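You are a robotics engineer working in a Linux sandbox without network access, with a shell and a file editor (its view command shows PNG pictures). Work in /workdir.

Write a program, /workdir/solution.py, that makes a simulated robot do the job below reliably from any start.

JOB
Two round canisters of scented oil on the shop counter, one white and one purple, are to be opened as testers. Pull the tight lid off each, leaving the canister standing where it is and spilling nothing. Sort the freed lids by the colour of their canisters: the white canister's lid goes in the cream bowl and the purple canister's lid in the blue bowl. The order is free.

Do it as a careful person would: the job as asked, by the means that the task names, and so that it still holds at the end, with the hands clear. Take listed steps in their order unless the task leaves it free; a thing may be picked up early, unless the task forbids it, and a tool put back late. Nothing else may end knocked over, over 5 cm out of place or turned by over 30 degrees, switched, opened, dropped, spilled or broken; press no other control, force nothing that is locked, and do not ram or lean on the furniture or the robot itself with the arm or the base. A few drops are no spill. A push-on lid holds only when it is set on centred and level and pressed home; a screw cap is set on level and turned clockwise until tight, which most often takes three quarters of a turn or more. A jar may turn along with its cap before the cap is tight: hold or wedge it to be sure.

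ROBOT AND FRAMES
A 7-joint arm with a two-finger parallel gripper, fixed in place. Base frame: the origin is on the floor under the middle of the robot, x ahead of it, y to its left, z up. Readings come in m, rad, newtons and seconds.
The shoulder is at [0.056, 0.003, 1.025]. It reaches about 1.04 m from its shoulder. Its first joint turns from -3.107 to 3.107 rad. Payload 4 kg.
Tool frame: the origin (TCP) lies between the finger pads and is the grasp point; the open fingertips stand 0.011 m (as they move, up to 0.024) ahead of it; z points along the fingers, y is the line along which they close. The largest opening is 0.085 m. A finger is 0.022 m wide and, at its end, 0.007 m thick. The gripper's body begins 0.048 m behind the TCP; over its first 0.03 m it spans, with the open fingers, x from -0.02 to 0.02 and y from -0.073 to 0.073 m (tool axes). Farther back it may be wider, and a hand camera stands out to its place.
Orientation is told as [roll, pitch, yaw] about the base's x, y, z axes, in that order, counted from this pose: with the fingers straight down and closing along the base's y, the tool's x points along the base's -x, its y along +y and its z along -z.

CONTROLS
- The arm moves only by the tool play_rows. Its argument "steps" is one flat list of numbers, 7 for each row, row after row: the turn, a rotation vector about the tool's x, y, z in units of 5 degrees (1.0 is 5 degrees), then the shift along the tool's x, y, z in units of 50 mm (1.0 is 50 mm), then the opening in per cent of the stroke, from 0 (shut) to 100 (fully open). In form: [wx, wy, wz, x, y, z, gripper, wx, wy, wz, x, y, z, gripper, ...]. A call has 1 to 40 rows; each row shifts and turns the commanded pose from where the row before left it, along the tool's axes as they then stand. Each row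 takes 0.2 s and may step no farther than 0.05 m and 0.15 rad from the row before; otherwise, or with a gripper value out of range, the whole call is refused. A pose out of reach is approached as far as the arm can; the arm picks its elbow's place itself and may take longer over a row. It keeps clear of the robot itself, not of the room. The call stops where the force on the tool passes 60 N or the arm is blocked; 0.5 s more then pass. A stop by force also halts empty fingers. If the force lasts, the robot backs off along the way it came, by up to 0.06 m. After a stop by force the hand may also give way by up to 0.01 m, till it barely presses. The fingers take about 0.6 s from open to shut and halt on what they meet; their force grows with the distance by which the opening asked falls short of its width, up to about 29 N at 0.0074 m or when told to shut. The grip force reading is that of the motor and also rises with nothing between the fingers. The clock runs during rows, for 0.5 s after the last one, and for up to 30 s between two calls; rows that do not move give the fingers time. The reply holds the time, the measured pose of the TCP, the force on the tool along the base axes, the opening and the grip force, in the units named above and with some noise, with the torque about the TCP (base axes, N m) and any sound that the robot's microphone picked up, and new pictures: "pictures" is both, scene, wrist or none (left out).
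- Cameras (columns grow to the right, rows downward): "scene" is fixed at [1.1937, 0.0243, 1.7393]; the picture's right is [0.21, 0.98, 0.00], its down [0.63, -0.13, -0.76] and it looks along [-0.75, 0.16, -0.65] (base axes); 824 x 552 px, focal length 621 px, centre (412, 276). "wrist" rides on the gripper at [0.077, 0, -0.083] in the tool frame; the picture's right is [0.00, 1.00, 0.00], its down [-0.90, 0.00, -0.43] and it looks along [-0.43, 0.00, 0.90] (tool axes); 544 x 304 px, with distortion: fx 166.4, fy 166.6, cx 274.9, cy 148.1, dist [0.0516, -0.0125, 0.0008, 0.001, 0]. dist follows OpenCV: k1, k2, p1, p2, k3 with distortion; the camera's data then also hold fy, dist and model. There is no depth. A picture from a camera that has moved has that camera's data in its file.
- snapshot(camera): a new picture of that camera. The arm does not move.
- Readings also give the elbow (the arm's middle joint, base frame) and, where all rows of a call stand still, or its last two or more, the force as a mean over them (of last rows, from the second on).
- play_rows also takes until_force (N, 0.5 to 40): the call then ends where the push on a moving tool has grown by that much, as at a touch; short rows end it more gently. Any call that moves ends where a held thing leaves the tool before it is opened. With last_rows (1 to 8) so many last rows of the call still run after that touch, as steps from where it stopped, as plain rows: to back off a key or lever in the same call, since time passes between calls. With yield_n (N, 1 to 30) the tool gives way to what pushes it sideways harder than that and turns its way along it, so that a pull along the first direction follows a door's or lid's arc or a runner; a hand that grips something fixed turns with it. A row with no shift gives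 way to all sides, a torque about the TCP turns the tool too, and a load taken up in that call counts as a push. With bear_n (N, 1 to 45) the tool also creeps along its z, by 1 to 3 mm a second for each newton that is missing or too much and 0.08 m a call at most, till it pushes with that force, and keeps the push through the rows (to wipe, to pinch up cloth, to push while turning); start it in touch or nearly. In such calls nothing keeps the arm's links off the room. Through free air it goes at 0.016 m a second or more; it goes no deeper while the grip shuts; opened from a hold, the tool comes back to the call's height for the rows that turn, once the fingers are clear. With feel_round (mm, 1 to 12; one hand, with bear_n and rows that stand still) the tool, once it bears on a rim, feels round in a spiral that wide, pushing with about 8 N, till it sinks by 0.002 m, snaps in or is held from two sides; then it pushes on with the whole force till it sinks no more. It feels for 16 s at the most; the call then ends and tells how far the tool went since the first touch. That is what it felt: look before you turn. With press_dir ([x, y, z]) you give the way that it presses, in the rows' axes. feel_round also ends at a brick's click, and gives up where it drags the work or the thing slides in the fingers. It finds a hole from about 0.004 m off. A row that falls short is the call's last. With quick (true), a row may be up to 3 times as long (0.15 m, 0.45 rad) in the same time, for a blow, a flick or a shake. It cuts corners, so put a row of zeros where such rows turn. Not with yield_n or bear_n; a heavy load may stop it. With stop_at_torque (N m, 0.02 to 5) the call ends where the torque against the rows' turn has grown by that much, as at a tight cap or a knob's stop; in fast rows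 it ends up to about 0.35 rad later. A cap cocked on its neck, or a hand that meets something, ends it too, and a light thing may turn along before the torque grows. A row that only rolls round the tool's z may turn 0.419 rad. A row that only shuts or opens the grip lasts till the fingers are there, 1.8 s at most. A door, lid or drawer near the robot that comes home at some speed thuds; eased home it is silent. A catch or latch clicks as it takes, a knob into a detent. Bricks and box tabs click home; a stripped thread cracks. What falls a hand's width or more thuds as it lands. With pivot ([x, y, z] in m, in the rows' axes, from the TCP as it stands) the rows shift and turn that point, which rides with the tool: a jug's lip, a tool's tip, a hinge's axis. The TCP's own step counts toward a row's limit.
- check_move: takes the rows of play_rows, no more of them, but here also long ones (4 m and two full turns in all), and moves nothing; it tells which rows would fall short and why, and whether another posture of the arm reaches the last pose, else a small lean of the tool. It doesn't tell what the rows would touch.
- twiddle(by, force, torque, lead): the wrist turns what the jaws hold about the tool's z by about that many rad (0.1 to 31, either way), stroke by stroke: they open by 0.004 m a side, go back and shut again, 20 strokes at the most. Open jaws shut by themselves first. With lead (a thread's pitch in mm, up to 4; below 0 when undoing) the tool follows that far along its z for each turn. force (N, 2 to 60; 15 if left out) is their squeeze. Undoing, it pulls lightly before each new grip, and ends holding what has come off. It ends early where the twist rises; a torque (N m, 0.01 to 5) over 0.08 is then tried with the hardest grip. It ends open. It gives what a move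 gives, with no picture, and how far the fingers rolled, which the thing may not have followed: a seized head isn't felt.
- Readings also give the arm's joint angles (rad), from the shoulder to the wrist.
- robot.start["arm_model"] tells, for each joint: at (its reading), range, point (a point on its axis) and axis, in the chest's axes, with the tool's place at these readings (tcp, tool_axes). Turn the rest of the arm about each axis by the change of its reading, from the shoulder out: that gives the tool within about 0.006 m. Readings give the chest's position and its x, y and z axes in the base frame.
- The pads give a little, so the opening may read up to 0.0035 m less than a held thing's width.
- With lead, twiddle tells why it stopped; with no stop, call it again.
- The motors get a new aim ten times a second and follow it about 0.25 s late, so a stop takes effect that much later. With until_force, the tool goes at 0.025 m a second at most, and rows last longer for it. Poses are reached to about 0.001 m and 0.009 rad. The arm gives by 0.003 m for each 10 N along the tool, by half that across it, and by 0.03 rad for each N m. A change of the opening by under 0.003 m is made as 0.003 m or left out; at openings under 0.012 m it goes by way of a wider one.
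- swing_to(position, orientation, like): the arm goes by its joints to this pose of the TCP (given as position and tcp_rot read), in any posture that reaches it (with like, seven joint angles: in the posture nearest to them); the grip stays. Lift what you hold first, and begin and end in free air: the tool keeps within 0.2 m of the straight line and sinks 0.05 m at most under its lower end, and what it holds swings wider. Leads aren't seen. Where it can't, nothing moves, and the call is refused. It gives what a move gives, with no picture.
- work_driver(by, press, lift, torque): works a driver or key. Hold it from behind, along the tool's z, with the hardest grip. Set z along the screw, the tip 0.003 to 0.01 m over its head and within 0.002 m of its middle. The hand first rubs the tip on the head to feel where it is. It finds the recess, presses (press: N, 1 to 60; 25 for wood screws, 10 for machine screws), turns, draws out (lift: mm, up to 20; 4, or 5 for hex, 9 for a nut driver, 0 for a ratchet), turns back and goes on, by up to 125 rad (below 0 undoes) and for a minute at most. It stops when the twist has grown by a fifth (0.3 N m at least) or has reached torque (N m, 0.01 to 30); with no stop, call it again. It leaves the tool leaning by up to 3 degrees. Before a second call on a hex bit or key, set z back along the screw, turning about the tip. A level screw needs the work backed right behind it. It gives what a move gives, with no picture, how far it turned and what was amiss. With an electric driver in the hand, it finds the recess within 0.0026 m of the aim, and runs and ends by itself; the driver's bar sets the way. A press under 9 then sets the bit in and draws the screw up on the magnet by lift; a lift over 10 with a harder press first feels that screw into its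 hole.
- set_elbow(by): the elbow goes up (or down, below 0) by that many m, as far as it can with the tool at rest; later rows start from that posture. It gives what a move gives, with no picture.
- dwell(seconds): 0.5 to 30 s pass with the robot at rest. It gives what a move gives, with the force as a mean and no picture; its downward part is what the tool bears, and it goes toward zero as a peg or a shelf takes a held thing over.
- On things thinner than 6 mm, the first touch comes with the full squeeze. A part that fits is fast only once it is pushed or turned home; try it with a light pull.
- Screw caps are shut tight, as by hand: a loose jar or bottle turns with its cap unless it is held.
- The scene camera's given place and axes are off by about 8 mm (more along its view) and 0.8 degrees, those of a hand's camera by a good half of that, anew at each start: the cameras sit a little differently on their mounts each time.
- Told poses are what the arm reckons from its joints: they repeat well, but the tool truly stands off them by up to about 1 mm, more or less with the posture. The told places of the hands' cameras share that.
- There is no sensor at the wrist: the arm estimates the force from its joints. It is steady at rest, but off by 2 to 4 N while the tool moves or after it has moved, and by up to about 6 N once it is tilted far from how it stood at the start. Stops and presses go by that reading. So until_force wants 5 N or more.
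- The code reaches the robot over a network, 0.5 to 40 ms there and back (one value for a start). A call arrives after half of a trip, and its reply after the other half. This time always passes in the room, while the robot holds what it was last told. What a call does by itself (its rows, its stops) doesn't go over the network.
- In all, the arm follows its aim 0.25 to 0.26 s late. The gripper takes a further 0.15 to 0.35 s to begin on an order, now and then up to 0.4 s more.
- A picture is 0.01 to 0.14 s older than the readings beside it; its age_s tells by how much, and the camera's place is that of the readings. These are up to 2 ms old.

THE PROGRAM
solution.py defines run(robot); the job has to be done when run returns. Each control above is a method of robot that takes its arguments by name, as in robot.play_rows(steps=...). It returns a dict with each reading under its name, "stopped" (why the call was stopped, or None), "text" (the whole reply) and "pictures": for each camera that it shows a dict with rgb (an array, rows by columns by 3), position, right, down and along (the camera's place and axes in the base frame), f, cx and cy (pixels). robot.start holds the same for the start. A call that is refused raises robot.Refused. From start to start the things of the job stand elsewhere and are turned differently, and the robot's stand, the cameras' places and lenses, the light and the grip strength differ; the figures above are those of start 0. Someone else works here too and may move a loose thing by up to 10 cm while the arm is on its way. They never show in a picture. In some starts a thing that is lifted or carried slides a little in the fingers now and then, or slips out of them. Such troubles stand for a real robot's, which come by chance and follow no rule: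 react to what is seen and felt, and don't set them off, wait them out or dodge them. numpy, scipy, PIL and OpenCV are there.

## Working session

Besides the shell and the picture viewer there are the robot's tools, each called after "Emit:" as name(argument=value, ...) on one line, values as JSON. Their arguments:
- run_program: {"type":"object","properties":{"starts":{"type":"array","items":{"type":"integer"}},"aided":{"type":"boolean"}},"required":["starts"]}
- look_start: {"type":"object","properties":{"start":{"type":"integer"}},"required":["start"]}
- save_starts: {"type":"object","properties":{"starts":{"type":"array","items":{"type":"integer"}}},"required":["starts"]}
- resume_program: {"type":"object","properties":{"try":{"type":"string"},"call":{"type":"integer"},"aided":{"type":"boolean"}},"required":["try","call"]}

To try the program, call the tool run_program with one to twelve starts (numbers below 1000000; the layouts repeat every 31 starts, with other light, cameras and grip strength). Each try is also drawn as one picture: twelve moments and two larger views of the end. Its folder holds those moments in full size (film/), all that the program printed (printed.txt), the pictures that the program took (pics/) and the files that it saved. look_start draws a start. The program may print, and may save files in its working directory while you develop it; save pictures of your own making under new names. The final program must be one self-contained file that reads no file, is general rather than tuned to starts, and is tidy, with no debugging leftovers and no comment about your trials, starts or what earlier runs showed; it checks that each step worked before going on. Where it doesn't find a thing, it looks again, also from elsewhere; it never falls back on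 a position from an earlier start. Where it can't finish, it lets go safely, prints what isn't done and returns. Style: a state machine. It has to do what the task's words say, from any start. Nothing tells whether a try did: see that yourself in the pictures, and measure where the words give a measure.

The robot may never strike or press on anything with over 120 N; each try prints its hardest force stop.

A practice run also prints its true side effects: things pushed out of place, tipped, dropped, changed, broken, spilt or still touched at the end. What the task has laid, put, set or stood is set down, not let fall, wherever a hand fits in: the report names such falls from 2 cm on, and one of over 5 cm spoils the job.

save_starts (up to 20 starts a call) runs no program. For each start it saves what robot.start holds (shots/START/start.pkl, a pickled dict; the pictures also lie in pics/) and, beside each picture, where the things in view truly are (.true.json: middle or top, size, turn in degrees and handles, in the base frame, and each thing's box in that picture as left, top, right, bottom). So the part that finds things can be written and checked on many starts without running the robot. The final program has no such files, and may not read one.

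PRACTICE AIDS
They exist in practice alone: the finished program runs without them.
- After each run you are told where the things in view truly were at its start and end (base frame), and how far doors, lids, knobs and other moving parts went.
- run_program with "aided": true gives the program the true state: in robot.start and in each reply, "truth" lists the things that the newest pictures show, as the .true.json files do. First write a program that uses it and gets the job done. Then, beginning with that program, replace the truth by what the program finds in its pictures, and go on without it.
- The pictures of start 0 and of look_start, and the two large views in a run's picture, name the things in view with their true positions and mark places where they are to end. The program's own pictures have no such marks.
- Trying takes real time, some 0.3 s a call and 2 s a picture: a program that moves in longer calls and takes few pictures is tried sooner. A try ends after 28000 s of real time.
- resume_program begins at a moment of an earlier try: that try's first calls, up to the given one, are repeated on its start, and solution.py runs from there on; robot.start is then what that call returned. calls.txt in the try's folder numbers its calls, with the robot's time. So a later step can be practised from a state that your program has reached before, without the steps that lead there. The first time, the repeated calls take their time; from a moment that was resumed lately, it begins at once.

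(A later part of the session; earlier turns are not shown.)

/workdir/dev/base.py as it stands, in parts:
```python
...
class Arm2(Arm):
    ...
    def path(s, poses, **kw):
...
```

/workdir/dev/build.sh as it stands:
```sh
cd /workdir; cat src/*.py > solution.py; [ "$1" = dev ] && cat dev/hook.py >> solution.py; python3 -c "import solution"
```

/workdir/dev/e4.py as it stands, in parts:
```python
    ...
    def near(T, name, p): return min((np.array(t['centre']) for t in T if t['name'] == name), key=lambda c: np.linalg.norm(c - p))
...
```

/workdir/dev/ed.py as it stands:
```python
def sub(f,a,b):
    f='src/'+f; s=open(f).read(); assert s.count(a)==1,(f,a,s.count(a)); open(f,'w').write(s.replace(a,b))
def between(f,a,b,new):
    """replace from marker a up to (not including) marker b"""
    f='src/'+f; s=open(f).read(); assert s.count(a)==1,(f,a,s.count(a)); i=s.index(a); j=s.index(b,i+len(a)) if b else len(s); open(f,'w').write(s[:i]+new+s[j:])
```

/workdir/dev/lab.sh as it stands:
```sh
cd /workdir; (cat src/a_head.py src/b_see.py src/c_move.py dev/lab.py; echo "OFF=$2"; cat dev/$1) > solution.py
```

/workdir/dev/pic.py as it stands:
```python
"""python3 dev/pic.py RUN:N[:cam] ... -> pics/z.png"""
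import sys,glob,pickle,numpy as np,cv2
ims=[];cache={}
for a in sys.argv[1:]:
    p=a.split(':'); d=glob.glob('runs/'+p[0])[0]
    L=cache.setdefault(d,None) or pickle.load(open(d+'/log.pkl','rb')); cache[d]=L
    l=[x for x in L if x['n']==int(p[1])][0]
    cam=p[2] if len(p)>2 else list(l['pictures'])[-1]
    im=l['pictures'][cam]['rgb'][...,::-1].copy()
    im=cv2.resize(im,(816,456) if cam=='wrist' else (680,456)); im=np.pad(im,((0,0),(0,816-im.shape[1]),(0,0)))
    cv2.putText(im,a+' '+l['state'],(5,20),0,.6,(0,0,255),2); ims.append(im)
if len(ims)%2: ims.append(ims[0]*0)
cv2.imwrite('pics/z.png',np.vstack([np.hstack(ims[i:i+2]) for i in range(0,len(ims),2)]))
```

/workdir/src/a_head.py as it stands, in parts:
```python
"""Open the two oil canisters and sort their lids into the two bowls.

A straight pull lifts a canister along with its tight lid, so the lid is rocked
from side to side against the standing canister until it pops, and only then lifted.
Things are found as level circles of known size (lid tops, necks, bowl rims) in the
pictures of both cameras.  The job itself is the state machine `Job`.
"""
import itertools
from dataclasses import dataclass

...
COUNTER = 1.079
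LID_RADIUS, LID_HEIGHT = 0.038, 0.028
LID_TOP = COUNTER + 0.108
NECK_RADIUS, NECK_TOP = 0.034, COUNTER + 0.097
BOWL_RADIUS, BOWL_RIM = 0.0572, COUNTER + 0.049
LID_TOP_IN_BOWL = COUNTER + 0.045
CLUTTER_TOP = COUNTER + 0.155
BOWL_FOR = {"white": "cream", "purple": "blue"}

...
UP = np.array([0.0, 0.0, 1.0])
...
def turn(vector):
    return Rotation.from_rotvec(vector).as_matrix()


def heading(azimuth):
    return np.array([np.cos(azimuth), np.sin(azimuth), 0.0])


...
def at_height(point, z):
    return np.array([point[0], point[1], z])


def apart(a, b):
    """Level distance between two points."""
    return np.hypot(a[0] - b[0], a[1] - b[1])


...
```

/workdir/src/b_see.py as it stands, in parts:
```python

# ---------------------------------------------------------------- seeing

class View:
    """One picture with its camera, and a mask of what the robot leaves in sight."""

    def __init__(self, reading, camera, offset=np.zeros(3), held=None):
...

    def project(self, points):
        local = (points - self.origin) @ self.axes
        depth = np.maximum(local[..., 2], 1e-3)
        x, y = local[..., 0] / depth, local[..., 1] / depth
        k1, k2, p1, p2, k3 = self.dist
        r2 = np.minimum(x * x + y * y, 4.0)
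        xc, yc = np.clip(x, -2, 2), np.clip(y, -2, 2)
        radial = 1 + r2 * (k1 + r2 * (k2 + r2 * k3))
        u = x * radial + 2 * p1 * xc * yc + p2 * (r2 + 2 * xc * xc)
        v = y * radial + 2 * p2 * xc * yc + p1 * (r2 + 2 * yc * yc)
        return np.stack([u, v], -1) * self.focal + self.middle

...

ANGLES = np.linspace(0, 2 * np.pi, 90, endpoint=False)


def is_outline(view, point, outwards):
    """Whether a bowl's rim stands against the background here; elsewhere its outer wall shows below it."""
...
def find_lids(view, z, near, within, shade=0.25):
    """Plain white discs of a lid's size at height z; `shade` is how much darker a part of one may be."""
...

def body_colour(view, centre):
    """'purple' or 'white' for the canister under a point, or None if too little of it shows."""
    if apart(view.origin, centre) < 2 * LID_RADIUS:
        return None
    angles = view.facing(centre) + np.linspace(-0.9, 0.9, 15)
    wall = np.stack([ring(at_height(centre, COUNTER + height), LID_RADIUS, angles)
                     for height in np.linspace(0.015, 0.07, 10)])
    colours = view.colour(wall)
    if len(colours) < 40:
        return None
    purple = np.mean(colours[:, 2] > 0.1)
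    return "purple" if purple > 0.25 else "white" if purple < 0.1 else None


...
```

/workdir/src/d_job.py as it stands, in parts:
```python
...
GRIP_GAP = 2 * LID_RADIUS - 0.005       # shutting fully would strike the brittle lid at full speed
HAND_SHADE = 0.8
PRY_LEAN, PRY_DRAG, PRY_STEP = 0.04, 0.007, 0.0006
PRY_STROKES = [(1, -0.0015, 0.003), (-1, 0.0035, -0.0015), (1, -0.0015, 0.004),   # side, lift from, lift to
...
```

Emit:
run_program(starts=[101,202,303,404,505,606,707,808])

```text
start 101: the program ran to its end; ended at 100 s after 71 calls; force stops 0; side effects: none; picture: runs/025_start101/film.png
truly, at the start (base frame, m): lidded canister middle [0.452, 0.165, 1.128], turned -107.0 degrees; canister lid middle [0.452, 0.165, 1.173], turned -107.0 degrees; mixing bowl middle [0.578, 0.341, 1.104], turned -45.0 degrees; lidded canister middle [0.67, 0.036, 1.128], turned -55.0 degrees; canister lid middle [0.67, 0.036, 1.173], turned -55.0 degrees; mixing bowl middle [0.727, 0.277, 1.104], turned -166.0 degrees; marker pen middle [0.762, -0.083, 1.151], turned -45.0 degrees; pen pot middle [0.772, -0.093, 1.129], turned -55.0 degrees; marker cap middle [0.762, -0.084, 1.206], turned -45.0 degrees; marker pen middle [0.781, -0.102, 1.151], turned -45.0 degrees; marker cap middle [0.78, -0.102, 1.206], turned -45.0 degrees; pen pot middle [0.841, -0.148, 1.129], turned -55.0 degrees; pen pot middle [0.832, -0.012, 1.135], turned -55.0 degrees; marker cap middle [0.822, -0.003, 1.206], turned -45.0 degrees; marker pen middle [0.847, -0.121, 1.183], turned -45.0 degrees; marker pen middle [0.841, -0.021, 1.151], turned -45.0 degrees
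truly, at the end (base frame, m): lidded canister middle [0.453, 0.166, 1.128], turned -107.0 degrees; canister lid middle [0.578, 0.34, 1.107], turned -97.0 degrees; mixing bowl middle [0.578, 0.341, 1.104], turned -45.0 degrees; lidded canister middle [0.671, 0.036, 1.128], turned -55.0 degrees; canister lid middle [0.728, 0.277, 1.107], turned -37.0 degrees; mixing bowl middle [0.727, 0.277, 1.104], turned -166.0 degrees; small glass middle [0.405, 0.344, 1.119], turned -45.0 degrees
Both canisters are open and each lid lies in its bowl.

start 202: the program ran to its end; ended at 103 s after 71 calls; force stops 0; side effects: none; picture: runs/025_start202/film.png
truly, at the start (base frame, m): lidded canister middle [0.222, -0.761, 1.128], turned 113.0 degrees; canister lid middle [0.222, -0.761, 1.173], turned 113.0 degrees; mixing bowl middle [0.069, -0.71, 1.104], turned 125.0 degrees; lidded canister middle [0.326, -0.68, 1.128], turned 60.0 degrees; canister lid middle [0.326, -0.68, 1.173], turned 60.0 degrees; mixing bowl middle [0.114, -0.507, 1.104], turned -67.0 degrees; tip cup middle [0.623, -0.439, 1.129], turned 45.0 degrees; marker pen middle [0.534, -0.509, 1.183], turned 45.0 degrees; marker pen middle [0.569, -0.507, 1.151], turned 45.0 degrees; marker pen middle [0.433, -0.516, 1.151], turned 45.0 degrees; pen pot middle [0.561, -0.515, 1.129], turned 35.0 degrees; marker cap middle [0.57, -0.508, 1.206], turned 45.0 degrees; marker cap middle [0.433, -0.517, 1.206], turned 45.0 degrees; marker cap middle [0.525, -0.501, 1.27], turned 45.0 degrees; pen pot middle [0.424, -0.525, 1.135], turned 35.0 degrees; marker cap middle [0.415, -0.535, 1.206], turned 45.0 degrees
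truly, at the end (base frame, m): lidded canister middle [0.223, -0.761, 1.128], turned 112.0 degrees; canister lid middle [0.069, -0.709, 1.107], turned 121.0 degrees; mixing bowl middle [0.069, -0.71, 1.104], turned 125.0 degrees; lidded canister middle [0.327, -0.68, 1.128], turned 58.0 degrees; canister lid middle [0.113, -0.507, 1.108], turned 44.0 degrees; mixing bowl middle [0.114, -0.507, 1.104], turned -67.0 degrees; marker cap middle [0.415, -0.535, 1.206], turned 45.0 degrees; marker cap middle [0.433, -0.517, 1.206], turned 45.0 degrees; marker pen middle [0.414, -0.535, 1.151], turned 45.0 degrees; marker pen middle [0.433, -0.516, 1.151], turned 45.0 degrees; pen pot middle [0.424, -0.525, 1.135], turned 35.0 degrees; marker cap middle [0.525, -0.501, 1.27], turned 45.0 degrees; marker cap middle [0.496, -0.595, 1.206], turned 45.0 degrees; marker cap middle [0.515, -0.577, 1.206], turned 45.0 degrees
Both canisters are open and each lid lies in its bowl.

start 303: the program ran to its end; ended at 110 s after 73 calls; force stops 0; side effects: none; picture: runs/025_start303/film.png
truly, at the start (base frame, m): lidded canister middle [0.847, 0.066, 1.128], turned 121.0 degrees; canister lid middle [0.847, 0.066, 1.173], turned 121.0 degrees; mixing bowl middle [0.795, -0.117, 1.104], turned 154.0 degrees; lidded canister middle [0.75, 0.236, 1.128], turned 40.0 degrees; canister lid middle [0.75, 0.236, 1.173], turned 40.0 degrees; mixing bowl middle [0.655, -0.035, 1.104], turned 44.0 degrees; marker pen middle [0.576, 0.231, 1.151], turned 135.0 degrees; pen pot middle [0.584, 0.222, 1.135], turned 125.0 degrees; marker pen middle [0.594, 0.212, 1.151], turned 135.0 degrees; marker cap middle [0.576, 0.231, 1.206], turned 135.0 degrees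; marker cap middle [0.595, 0.213, 1.206], turned 135.0 degrees; marker pen middle [0.569, 0.331, 1.183], turned 135.0 degrees; marker cap middle [0.561, 0.322, 1.27], turned 135.0 degrees; pen pot middle [0.576, 0.358, 1.129], turned 125.0 degrees; pen pot middle [0.644, 0.303, 1.129], turned 125.0 degrees; marker pen middle [0.636, 0.312, 1.151], turned 135.0 degrees
truly, at the end (base frame, m): lidded canister middle [0.848, 0.068, 1.128], turned 118.0 degrees; canister lid middle [0.794, -0.117, 1.107], turned 106.0 degrees; mixing bowl middle [0.795, -0.117, 1.104], turned 155.0 degrees; lidded canister middle [0.752, 0.237, 1.128], turned 39.0 degrees; canister lid middle [0.654, -0.035, 1.107], turned -31.0 degrees; mixing bowl middle [0.655, -0.035, 1.104], turned 44.0 degrees; marker cap middle [0.595, 0.213, 1.206], turned 135.0 degrees; marker cap middle [0.576, 0.231, 1.206], turned 135.0 degrees; marker pen middle [0.594, 0.212, 1.151], turned 135.0 degrees; marker cap middle [0.561, 0.322, 1.27], turned 135.0 degrees; marker pen middle [0.576, 0.231, 1.151], turned 135.0 degrees; pen pot middle [0.584, 0.222, 1.135], turned 125.0 degrees; marker cap middle [0.655, 0.294, 1.206], turned 135.0 degrees; marker cap middle [0.636, 0.312, 1.206], turned 135.0 degrees; marker pen middle [0.569, 0.331, 1.183], turned 135.0 degrees; marker pen middle [0.654, 0.293, 1.151], turned 135.0 degrees
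Both canisters are open and each lid lies in its bowl.

start 404: the program ran to its end; ended at 103 s after 71 calls; force stops 0; side effects: none; picture: runs/025_start404/film.png
truly, at the start (base frame, m): lidded canister middle [0.745, 0.26, 1.128], turned -19.0 degrees; canister lid middle [0.745, 0.26, 1.173], turned -19.0 degrees; mixing bowl middle [0.765, 0.006, 1.104], turned 150.0 degrees; lidded canister middle [0.53, 0.297, 1.128], turned 43.0 degrees; canister lid middle [0.53, 0.297, 1.173], turned 43.0 degrees; mixing bowl middle [0.6, 0.148, 1.104], turned -124.0 degrees; small glass middle [0.918, 0.034, 1.119], turned 135.0 degrees
truly, at the end (base frame, m): lidded canister middle [0.745, 0.263, 1.128], turned -17.0 degrees; canister lid middle [0.765, 0.007, 1.107], turned -36.0 degrees; mixing bowl middle [0.765, 0.006, 1.104], turned 150.0 degrees; lidded canister middle [0.53, 0.3, 1.128], turned 43.0 degrees; canister lid middle [0.599, 0.148, 1.107], turned 27.0 degrees; mixing bowl middle [0.6, 0.148, 1.104], turned -124.0 degrees; marker cap middle [0.501, 0.381, 1.206], turned 135.0 degrees; marker cap middle [0.483, 0.399, 1.206], turned 135.0 degrees; marker pen middle [0.501, 0.38, 1.151], turned 135.0 degrees; marker pen middle [0.482, 0.399, 1.151], turned 135.0 degrees; pen pot middle [0.491, 0.39, 1.135], turned 125.0 degrees; marker cap middle [0.468, 0.492, 1.27], turned 135.0 degrees; marker cap middle [0.561, 0.462, 1.206], turned 135.0 degrees; marker cap middle [0.543, 0.481, 1.206], turned 135.0 degrees; marker pen middle [0.476, 0.501, 1.183], turned 135.0 degrees; marker pen middle [0.561, 0.462, 1.151], turned 135.0 degrees
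Both canisters are open and each lid lies in its bowl.

start 505: the program ran to its end; ended at 102 s after 71 calls; force stops 0; side effects: none; picture: runs/025_start505/film.png
truly, at the start (base frame, m): lidded canister middle [0.797, 0.093, 1.128], turned 136.0 degrees; canister lid middle [0.797, 0.093, 1.173], turned 136.0 degrees; mixing bowl middle [0.818, -0.172, 1.104], turned 166.0 degrees; lidded canister middle [0.61, 0.185, 1.128], turned -13.0 degrees; canister lid middle [0.61, 0.185, 1.173], turned -13.0 degrees; mixing bowl middle [0.571, -0.005, 1.104], turned 164.0 degrees; pen pot middle [0.518, 0.288, 1.135], turned 125.0 degrees; marker pen middle [0.51, 0.296, 1.151], turned 135.0 degrees; marker cap middle [0.529, 0.278, 1.206], turned 135.0 degrees; marker cap middle [0.51, 0.297, 1.206], turned 135.0 degrees; marker pen middle [0.503, 0.397, 1.183], turned 135.0 degrees; pen pot middle [0.579, 0.368, 1.129], turned 125.0 degrees; marker pen middle [0.571, 0.377, 1.151], turned 135.0 degrees; marker cap middle [0.59, 0.359, 1.206], turned 135.0 degrees; marker cap middle [0.495, 0.388, 1.27], turned 135.0 degrees; marker cap middle [0.571, 0.377, 1.206], turned 135.0 degrees
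truly, at the end (base frame, m): lidded canister middle [0.797, 0.093, 1.128], turned 134.0 degrees; canister lid middle [0.817, -0.172, 1.107], turned 116.0 degrees; mixing bowl middle [0.818, -0.172, 1.104], turned 166.0 degrees; lidded canister middle [0.609, 0.187, 1.128], turned -13.0 degrees; canister lid middle [0.57, -0.005, 1.107], turned -63.0 degrees; mixing bowl middle [0.571, -0.005, 1.104], turned 164.0 degrees; marker cap middle [0.529, 0.278, 1.206], turned 135.0 degrees; marker cap middle [0.51, 0.297, 1.206], turned 135.0 degrees; marker pen middle [0.528, 0.278, 1.151], turned 135.0 degrees; marker pen middle [0.51, 0.296, 1.151], turned 135.0 degrees; pen pot middle [0.518, 0.288, 1.135], turned 125.0 degrees; marker cap middle [0.495, 0.388, 1.27], turned 135.0 degrees; marker cap middle [0.59, 0.359, 1.206], turned 135.0 degrees; marker cap middle [0.571, 0.377, 1.206], turned 135.0 degrees; marker pen middle [0.503, 0.397, 1.183], turned 135.0 degrees; marker pen middle [0.589, 0.359, 1.151], turned 135.0 degrees
Both canisters are open and each lid lies in its bowl.

start 606: the program ran to its end; ended at 108 s after 73 calls; force stops 0; side effects: none; picture: runs/025_start606/film.png
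truly, at the start (base frame, m): lidded canister middle [0.766, 0.196, 1.128], turned -7.0 degrees; canister lid middle [0.766, 0.196, 1.173], turned -7.0 degrees; mixing bowl middle [0.803, -0.043, 1.104], turned -46.0 degrees; lidded canister middle [0.619, 0.211, 1.128], turned 144.0 degrees; canister lid middle [0.619, 0.211, 1.173], turned 144.0 degrees; mixing bowl middle [0.569, 0.053, 1.104], turned 155.0 degrees; pen pot middle [0.509, 0.297, 1.135], turned 125.0 degrees; marker pen middle [0.58, 0.368, 1.151], turned 135.0 degrees; pen pot middle [0.57, 0.378, 1.129], turned 125.0 degrees; marker cap middle [0.58, 0.368, 1.206], turned 135.0 degrees; marker cap middle [0.562, 0.387, 1.206], turned 135.0 degrees; marker pen middle [0.494, 0.406, 1.183], turned 135.0 degrees; marker cap middle [0.486, 0.397, 1.27], turned 135.0 degrees; pen pot middle [0.501, 0.433, 1.129], turned 125.0 degrees; marker cap middle [0.493, 0.442, 1.206], turned 135.0 degrees; tip cup middle [0.424, 0.495, 1.129], turned 135.0 degrees
truly, at the end (base frame, m): lidded canister middle [0.767, 0.196, 1.128], turned -7.0 degrees; canister lid middle [0.803, -0.043, 1.108], turned -27.0 degrees; mixing bowl middle [0.803, -0.043, 1.104], turned -46.0 degrees; lidded canister middle [0.619, 0.213, 1.128], turned 143.0 degrees; canister lid middle [0.568, 0.053, 1.107], turned 103.0 degrees; mixing bowl middle [0.569, 0.053, 1.104], turned 155.0 degrees; marker cap middle [0.52, 0.288, 1.206], turned 135.0 degrees; marker cap middle [0.501, 0.306, 1.206], turned 135.0 degrees; marker pen middle [0.519, 0.287, 1.151], turned 135.0 degrees; marker pen middle [0.501, 0.305, 1.151], turned 135.0 degrees; marker cap middle [0.486, 0.397, 1.27], turned 135.0 degrees; pen pot middle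 [0.509, 0.297, 1.135], turned 125.0 degrees; marker cap middle [0.58, 0.368, 1.206], turned 135.0 degrees; marker cap middle [0.562, 0.387, 1.206], turned 135.0 degrees; marker pen middle [0.494, 0.406, 1.183], turned 135.0 degrees; marker pen middle [0.58, 0.368, 1.151], turned 135.0 degrees
Both canisters are open and each lid lies in its bowl.

start 707: the program ran to its end; ended at 99 s after 71 calls; force stops 0; side effects: none; picture: runs/025_start707/film.png
truly, at the start (base frame, m): lidded canister middle [0.735, 0.251, 1.128], turned 173.0 degrees; canister lid middle [0.735, 0.251, 1.173], turned 173.0 degrees; mixing bowl middle [0.658, 0.085, 1.104], turned 148.0 degrees; lidded canister middle [0.538, 0.303, 1.128], turned 28.0 degrees; canister lid middle [0.538, 0.303, 1.173], turned 28.0 degrees; mixing bowl middle [0.486, 0.158, 1.104], turned -123.0 degrees; pen pot middle [0.484, 0.383, 1.135], turned 125.0 degrees; marker cap middle [0.494, 0.374, 1.206], turned 135.0 degrees
truly, at the end (base frame, m): lidded canister middle [0.735, 0.253, 1.128], turned 174.0 degrees; canister lid middle [0.657, 0.087, 1.108], turned 161.0 degrees; mixing bowl middle [0.658, 0.085, 1.104], turned 148.0 degrees; lidded canister middle [0.538, 0.305, 1.128], turned 28.0 degrees; canister lid middle [0.484, 0.158, 1.108], turned -9.0 degrees; mixing bowl middle [0.486, 0.158, 1.104], turned -123.0 degrees; marker cap middle [0.494, 0.374, 1.206], turned 135.0 degrees; marker cap middle [0.476, 0.392, 1.206], turned 135.0 degrees; marker pen middle [0.494, 0.373, 1.151], turned 135.0 degrees; marker pen middle [0.475, 0.392, 1.151], turned 135.0 degrees; pen pot middle [0.484, 0.383, 1.135], turned 125.0 degrees; marker cap middle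 [0.46, 0.484, 1.27], turned 135.0 degrees; marker cap middle [0.554, 0.455, 1.206], turned 135.0 degrees; marker cap middle [0.536, 0.474, 1.206], turned 135.0 degrees; marker pen middle [0.468, 0.493, 1.183], turned 135.0 degrees; marker pen middle [0.554, 0.455, 1.151], turned 135.0 degrees
Both canisters are open and each lid lies in its bowl.

start 808: the program ran to its end; ended at 104 s after 71 calls; force stops 0; side effects: none; picture: runs/025_start808/film.png
truly, at the start (base frame, m): lidded canister middle [0.878, 0.157, 1.128], turned -114.0 degrees; canister lid middle [0.878, 0.157, 1.173], turned -114.0 degrees; mixing bowl middle [0.796, -0.109, 1.104], turned -27.0 degrees; lidded canister middle [0.706, 0.24, 1.128], turned -105.0 degrees; canister lid middle [0.706, 0.24, 1.173], turned -105.0 degrees; mixing bowl middle [0.62, 0.011, 1.104], turned -114.0 degrees; pen pot middle [0.599, 0.278, 1.135], turned 125.0 degrees; marker cap middle [0.609, 0.269, 1.206], turned 135.0 degrees; marker cap middle [0.591, 0.287, 1.206], turned 135.0 degrees; marker pen middle [0.669, 0.349, 1.151], turned 135.0 degrees; marker pen middle [0.584, 0.387, 1.183], turned 135.0 degrees; pen pot middle [0.659, 0.359, 1.129], turned 125.0 degrees; marker cap middle [0.669, 0.35, 1.206], turned 135.0 degrees; marker cap middle [0.651, 0.368, 1.206], turned 135.0 degrees; marker cap middle [0.576, 0.378, 1.27], turned 135.0 degrees; pen pot middle [0.59, 0.414, 1.129], turned 125.0 degrees
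truly, at the end (base frame, m): lidded canister middle [0.878, 0.159, 1.128], turned -111.0 degrees; canister lid middle [0.795, -0.107, 1.107], turned -133.0 degrees; mixing bowl middle [0.796, -0.109, 1.104], turned -27.0 degrees; lidded canister middle [0.706, 0.243, 1.128], turned -104.0 degrees; canister lid middle [0.617, 0.009, 1.108], turned -120.0 degrees; mixing bowl middle [0.62, 0.011, 1.104], turned -114.0 degrees; marker cap middle [0.609, 0.269, 1.206], turned 135.0 degrees; marker cap middle [0.591, 0.287, 1.206], turned 135.0 degrees; marker pen middle [0.609, 0.268, 1.151], turned 135.0 degrees; marker pen middle [0.59, 0.286, 1.151], turned 135.0 degrees; marker cap middle [0.576, 0.378, 1.27], turned 135.0 degrees; pen pot middle [0.599, 0.278, 1.135], turned 125.0 degrees; marker cap middle [0.669, 0.35, 1.206], turned 135.0 degrees; marker cap middle [0.651, 0.368, 1.206], turned 135.0 degrees; marker pen middle [0.584, 0.387, 1.183], turned 135.0 degrees; marker cap middle [0.582, 0.423, 1.206], turned 135.0 degrees
Both canisters are open and each lid lies in its bowl.
```

```bash
cd /workdir
python3 dev/rep.py 25 25 | grep ==; python3 - <<'E'
import pickle
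L=pickle.load(open('/workdir/runs/025_start808/log.pkl','rb'))
print([(l['n'],l['state'],list(l['pictures'])) for l in L if l.get('pictures')])
E
```

```text
== 025_start101 ~ G(2)@21 P@30 G(2)@45 P@54.
== 025_start202 ~ G(2)@21 P@30 G(2)@45 P@54.
== 025_start303 ~ G(4)@21 P@32 G(2)@47 P@56.
== 025_start404 ~ G(2)@21 P@30 G(2)@45 P@54.
== 025_start505 ~ G(2)@21 P@30 G(2)@45 P@54.
== 025_start606 ~ G(2)@21 P@30 G(4)@45 P@56.
== 025_start707 ~ G(2)@21 P@30 G(2)@45 P@54.
== 025_start808 ~ G(2)@21 P@30 G(2)@45 P@54.
[(0, 'start', ['scene', 'wrist']), (4, 'survey', ['scene', 'wrist']), (6, 'hover', ['wrist']), (8, 'calibrate', ['wrist']), (10, 'calibrate', ['wrist']), (12, 'calibrate', ['wrist']), (14, 'hover', ['wrist']), (16, 'reach', ['wrist']), (19, 'reach', ['wrist']), (24, 'lift', ['scene']), (26, 'lift', ['scene']), (29, 'carry', ['wrist']), (36, 'check', ['wrist']), (38, 'hover', ['wrist']), (40, 'reach', ['wrist']), (43, 'reach', ['wrist']), (48, 'lift', ['scene']), (50, 'lift', ['scene']), (53, 'carry', ['wrist']), (60, 'check', ['wrist']), (62, 'park', ['scene', 'wrist'])]
```

```bash
cd /workdir && python3 dev/pic.py 025_start808:4:scene 025_start808:4:wrist 025_start808:29 025_start808:36 025_start808:53 025_start808:60 025_start808:62:scene 025_start808:62:wrist
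```

```text
(no output)
```

View /workdir/pics/z.png

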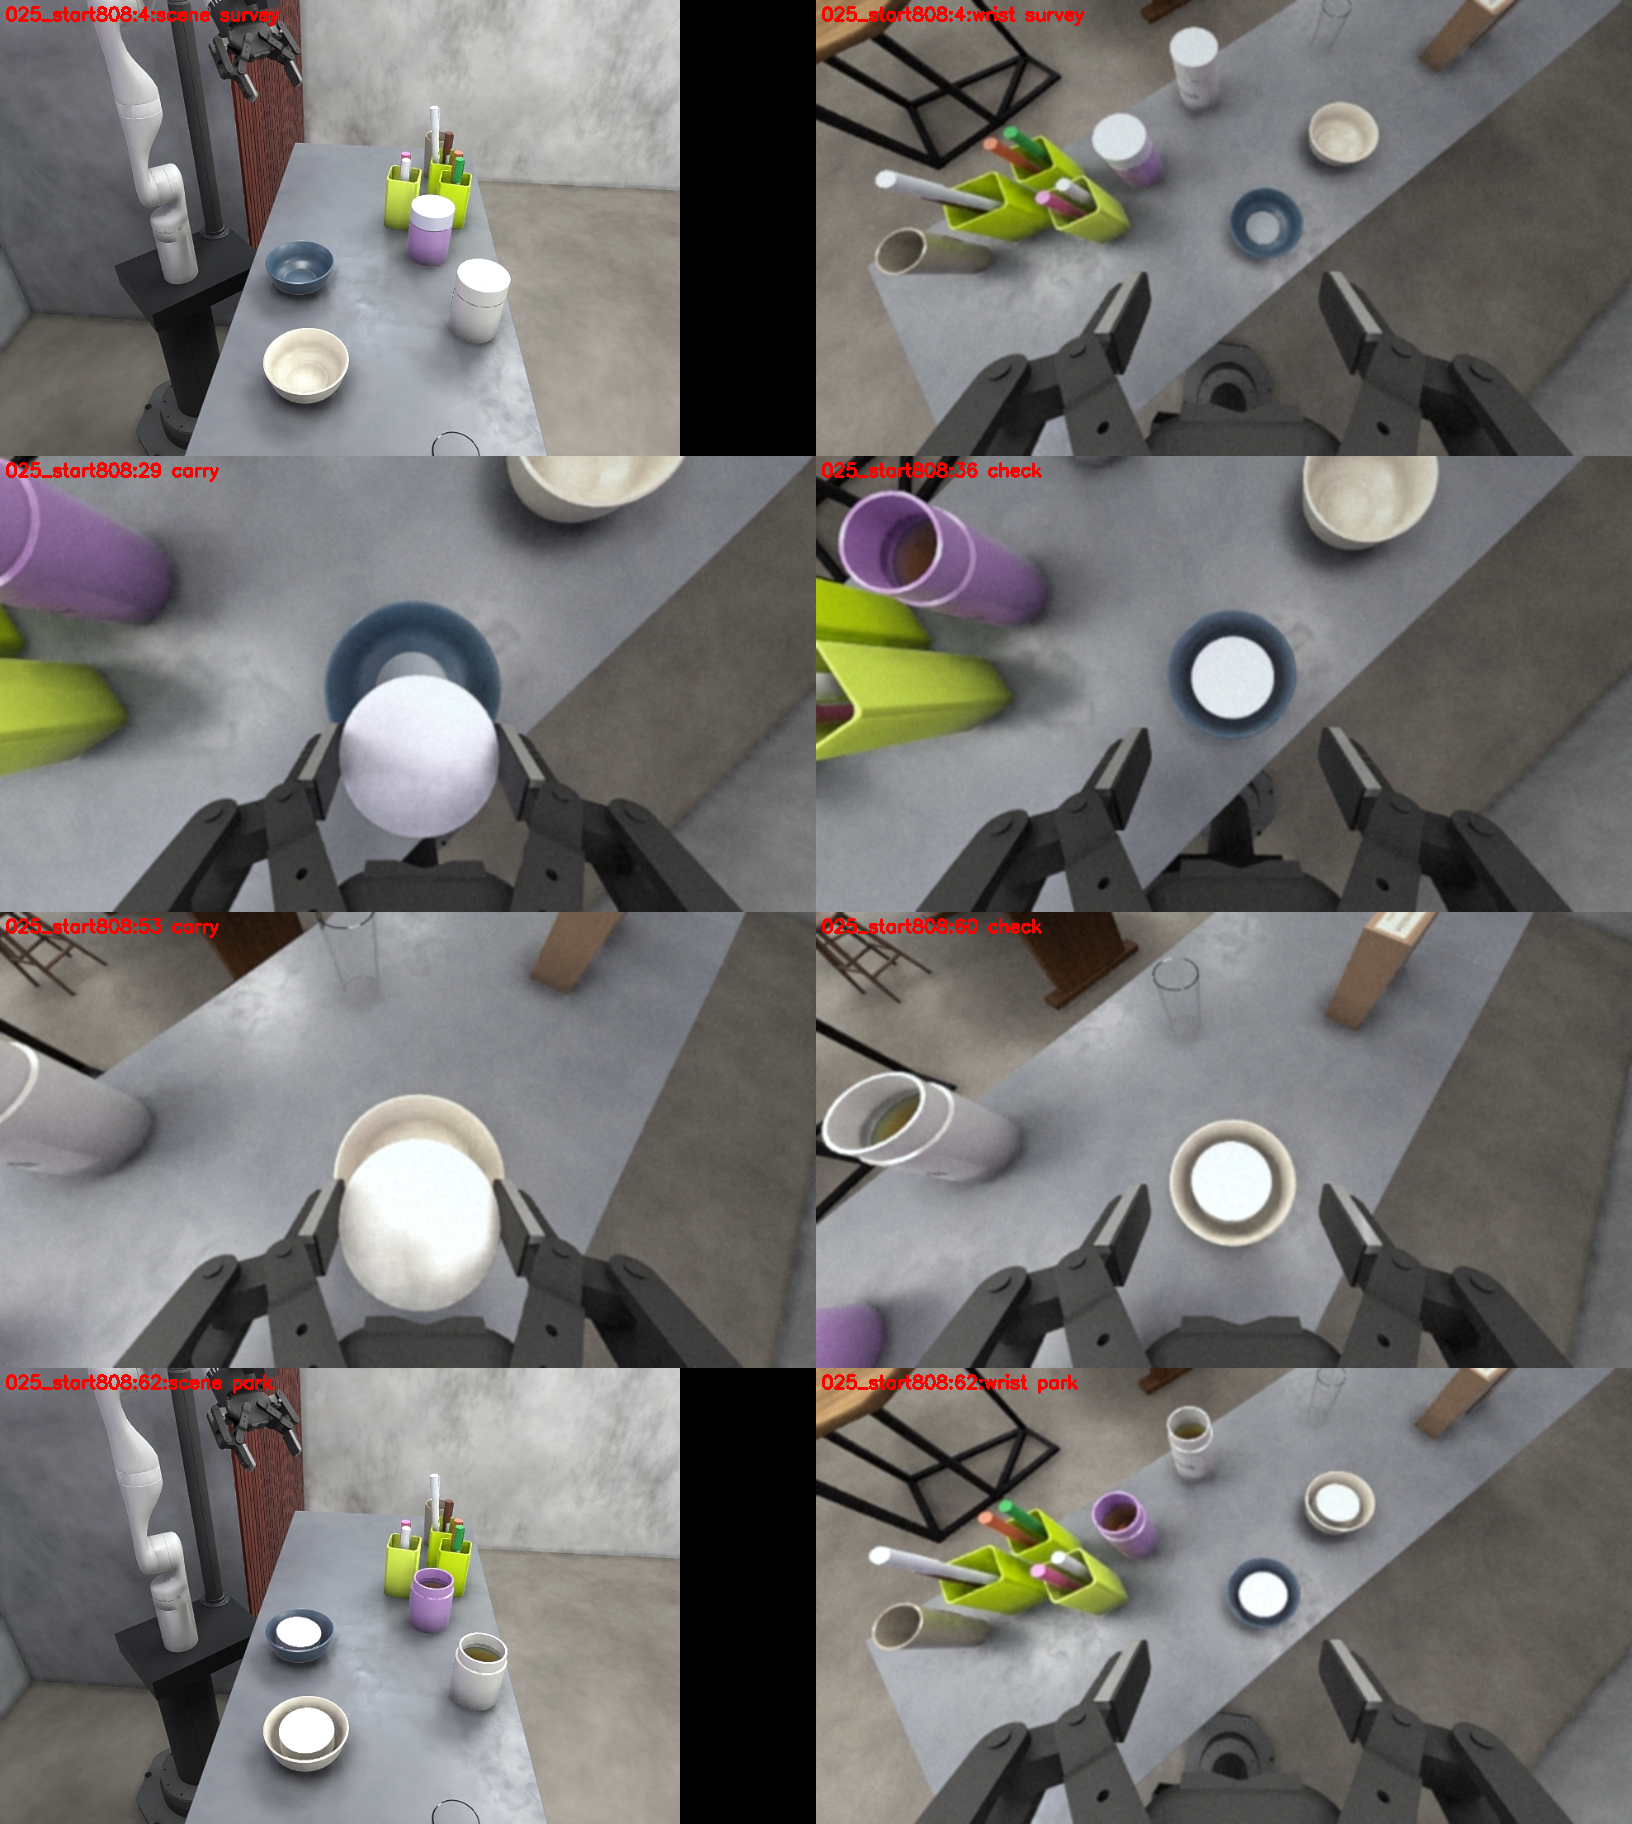

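```bash
cd /workdir && python3 - <<'E'
import pickle,glob,numpy as np
G=[];F=[];R=[]
for d in sorted(glob.glob('runs/02[345]*')):
    L=pickle.load(open(d+'/log.pkl','rb'))
    h=[l for l in L if l['state'] in('grip','pry','lift','carry')]
    g=[l['finger_gap'] for l in h]; f=[l['finger_force'] for l in h]
    r=[(l['finger_gap'],l['finger_force']) for l in L if l['state']=='set_down']
    print(d[5:],min(g),max(g),min(f),max(f),r[2:5])
E
```

```text
023_start11 0.076 0.0764 18.7 19.6 [(0.0796, 0.0), (0.0796, 0.0), (0.0851, 0.0)]
023_start16 0.0755 0.0755 17.3 18.9 [(0.0803, 0.0), (0.0803, 0.1), (0.0851, 0.1)]
023_start17 0.0752 0.0764 16.8 18.6 [(0.0794, 0.1), (0.0794, 0.0), (0.0851, 0.1)]
023_start18 0.0756 0.076 16.4 18.1 [(0.0796, 0.0), (0.0796, 0.1), (0.0853, 0.0)]
023_start19 0.076 0.0763 16.9 18.2 [(0.0799, 0.1), (0.0799, 0.1), (0.0851, 0.1)]
023_start21 0.0752 0.0756 17.5 18.8 [(0.0804, 0.0), (0.0804, 0.1), (0.0853, 0.0)]
023_start22 0.0755 0.0765 15.7 18.7 [(0.0797, 0.1), (0.0797, 0.1), (0.0851, 0.1)]
023_start23 0.0759 0.0759 18.5 19.6 [(0.0805, 0.0), (0.0805, 0.0), (0.0851, 0.1)]
024_start24 0.0752 0.0763 16.1 21.2 [(0.0796, 0.1), (0.0796, 0.1), (0.0851, 0.1)]
024_start25 0.0749 0.0763 18.3 19.6 [(0.0796, 0.0), (0.0796, 0.0), (0.0851, 0.2)]
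024_start26 0.0752 0.0766 19.8 24.9 [(0.0795, 0.2), (0.0795, 0.1), (0.0851, 0.1)]
024_start28 0.0756 0.0764 16.9 20.4 [(0.0802, 0.0), (0.0802, 0.1), (0.0851, 0.1)]
024_start29 0.0756 0.0756 18.1 19.6 [(0.0796, 0.1), (0.0796, 0.0), (0.0851, 0.0)]
024_start30 0.0756 0.076 17.6 19.0 [(0.0802, 0.0), (0.0802, 0.1), (0.0851, 0.0)]
024_start58 0.076 0.0763 19.3 24.2 [(0.08, 0.1), (0.08, 0.1), (0.0853, 0.1)]
025_start101 0.0755 0.0755 16.1 18.5 [(0.0796, 0.0), (0.0796, 0.0), (0.0853, 0.1)]
025_start202 0.0756 0.0756 18.0 19.4 [(0.0797, 0.1), (0.0797, 0.1), (0.0853, 0.0)]
025_start303 0.0747 0.0765 18.5 24.3 [(0.08, 0.0), (0.08, 0.0), (0.0853, 0.1)]
025_start404 0.0764 0.0764 22.8 23.9 [(0.0797, 0.2), (0.0797, 0.0), (0.0853, 0.0)]
025_start505 0.0756 0.0764 18.2 19.6 [(0.0796, 0.1), (0.0796, 0.1), (0.0851, 0.1)]
025_start606 0.0756 0.0756 18.7 20.3 [(0.0791, 0.1), (0.0791, 0.1), (0.0851, 0.0)]
025_start707 0.0749 0.076 17.2 21.8 [(0.0796, 0.0), (0.0796, 0.1), (0.0851, 0.0)]
025_start808 0.0756 0.0756 19.1 20.1 [(0.0801, 0.0), (0.0801, 0.1), (0.0847, 0.1)]
```

```bash
cd /workdir && cp -r src src_v1 && python3 - <<'E'
import pickle,glob
for d in ['runs/025_start808']+glob.glob('runs/017_start3')+glob.glob('runs/013*'):
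    try: L=pickle.load(open(d+'/log.pkl','rb'))
    except Exception as e: print(d,e); continue
    print(d,[(l['n'],l['heard']) for l in L if 'heard' in l])
L=pickle.load(open('runs/025_start808/log.pkl','rb'))
print([l['text'] for l in L if 'heard' in l][0])
E
grep -h "snap" runs/02[01]*/printed.txt | head -5; grep -h "pop" runs/02[01]*/printed.txt | grep snap | head -3
```

```text
runs/025_start808 [(22, 'pop'), (46, 'pop')]
runs/017_start3 [(22, 'pop')]
runs/013_start15 [Errno 2] No such file or directory: 'runs/013_start15/log.pkl'
time_s: 45.2
position: [0.7042, 0.2486, 1.192]
tcp_rot: [-0.042, 0.454, -2.813]
ft_force: [-2.8, -1.2, 2.5]
moment: [0.03, -0.14, -0.09]
finger_gap: 0.0756
finger_force: 19.2
joint angles: [0.258, 0.695, -0.353, 0.511, 0.248, 1.501, -0.103]
elbow: [0.3201, 0.0631, 1.35]
joints allow a turn about the tool's z of: [2.967, -3.316]
chest position: [-0.0001, -0.0, 1.0248]
chest axes: [[1.0, 0.0, 0.0], [0.0, 1.0, 0.0], [0.0, 0.0, 1.0]]
heard: pop
no snap 162 (None, -0.7)
no snap 210 (None, -1.4)
no snap 214 (None, -1.1)
no snap 10
no snap 20
```

```bash
cd /workdir && python3 - <<'E'
import sys; sys.path.insert(0,'dev')
from ed import *

# ---- head
between('a_head.py','"""Open the two','import itertools','''"""Open the two oil canisters and sort their lids into the two bowls.

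A straight pull lifts a canister along with its tight lid, so the lid is pulled with a slight
lean against the standing canister until it pops, and only then lifted.  Things are found as
level circles of known size (lid tops and bowl rims) in the pictures of both cameras.
The job itself is the state machine `Job`.
"""
import copy
''')
sub('a_head.py','''NECK_RADIUS, NECK_TOP = 0.034, COUNTER + 0.097
''','')
sub('a_head.py','''LID_TOP_IN_BOWL = COUNTER + 0.045
''','''LID_TOP_IN_BOWL = COUNTER + 0.045
LID_TOP_ON_COUNTER = COUNTER + LID_HEIGHT
''')

# ---- see
sub('b_see.py','''    def project(self, points):''','''    def levelled(self, about, lean):
        """The same picture in a frame turned about a point, so that a thing with this lean lies level."""
        view = copy.copy(self)
        view.origin, view.axes = about + turn(-lean) @ (self.origin - about), turn(-lean) @ self.axes
        return view

    def project(self, points):''')
sub('b_see.py','''ANGLES = np.linspace(0, 2 * np.pi, 90, endpoint=False)
''','''ANGLES = np.linspace(0, 2 * np.pi, 90, endpoint=False)
LEANS = [0.16 * step * heading(azimuth) for step in range(5)
         for azimuth in np.linspace(0, 2 * np.pi, max(6 * step, 1), endpoint=False)]
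''')
sub('b_see.py','''def body_colour(view, centre):''','''def placed_by_size(view, lid):
    """Middle of a lid's top, at the distance that its size in the picture tells."""
    return view.origin + (lid.centre - view.origin) * LID_RADIUS / lid.radius


def find_loose_lid(view, near, within):
    """Middle of a lid that may lean, at the height of the lowest point of its top, or None."""
    fits = []
    for lean in LEANS:
        level = view.levelled(near, lean)
        for lid in find_lids(level, near[2], near, within, HAND_SHADE):
            top = near + turn(lean) @ (placed_by_size(level, lid) - near)
            slope = np.linalg.norm(lean)
            fits.append((lid.support * np.sqrt(lid.seen) - 0.1 * slope, top - LID_RADIUS * np.sin(slope) * UP))
    if not fits:
        return None
    place = max(fits, key=lambda fit: fit[0])[1]
    return at_height(place, max(place[2], LID_TOP_ON_COUNTER))


def body_colour(view, centre):''')
sub('b_see.py','''# ---------------------------------------------------------------- seeing
''','''# ---------------------------------------------------------------- seeing

HAND_SHADE = 0.8    # how much darker, in log brightness, the hand's shadow may make a lid

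''')
sub('d_job.py','HAND_SHADE = 0.8\n','')
E
sh dev/build.sh dev
cat > dev/t_loose.py <<'E'
"""find_loose_lid on logged aided pictures against truth"""
import sys,glob,pickle,time,numpy as np
sys.path.insert(0,'.')
from solution import *
from multiprocessing import Pool
def one(d):
    L=pickle.load(open(d+'/log.pkl','rb')); out=[]
    for l in L:
        if 'wrist' not in (l.get('pictures') or {}) or l['state'] not in ('hover','reach','check','carry','park') or l['n']<13: continue
        v=View(l,'wrist',l['off']['wrist'])
        T=[t for t in l['truth'] if t['name']=='canister lid']
        T=sorted(T,key=lambda t:apart(t['centre'],l['position']))
        for t in T[:2 if l['state']=='park' else 1]:
            top=np.array(t['centre'])+.014*UP
            t0=time.time(); p=find_loose_lid(v,top+[.004,-.003,.004],.03)
            out.append((l['state'],d[5:],l['n'],None if p is None else (p-top)*1000,time.time()-t0))
    return out
if __name__=='__main__':
    R=sum(Pool(8).map(one,sorted(glob.glob('runs/02[34]*'))),[])
    for s in ('hover','reach','carry','check','park'):
        r=[x for x in R if x[0]==s]; e=np.array([x[3] for x in r if x[3] is not None])
        print(s,len(r),'miss',[x[1:3] for x in r if x[3] is None],'mean',e.mean(0).round(1),'sd',e.std(0).round(1),'max',abs(e).max(0).round(1),'t',np.mean([x[4] for x in r]).round(2))
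E
nproc; python3 dev/t_loose.py
```

```text
2
hover 31 miss [] mean [ 0. -0.  0.] sd [1.  0.6 0.3] max [2.7 1.1 0.6] t 3.51
reach 60 miss [] mean [ 0.3 -0.1 -2.1] sd [0.9 0.9 2.5] max [ 2.9  2.3 10.1] t 3.82
carry 30 miss [] mean [ 2.9 -0.1 -0.9] sd [7.4 5.  3.6] max [33.5 19.9 11.1] t 3.8
check 30 miss [] mean [ 0.1 -0.2  2.9] sd [1.  0.9 1.6] max [3.3 2.1 6.4] t 3.59
park 30 miss [] mean [-2.1  1.5  8.3] sd [2.3 3.4 7.5] max [ 5.9 10.5 19.8] t 4.04
```

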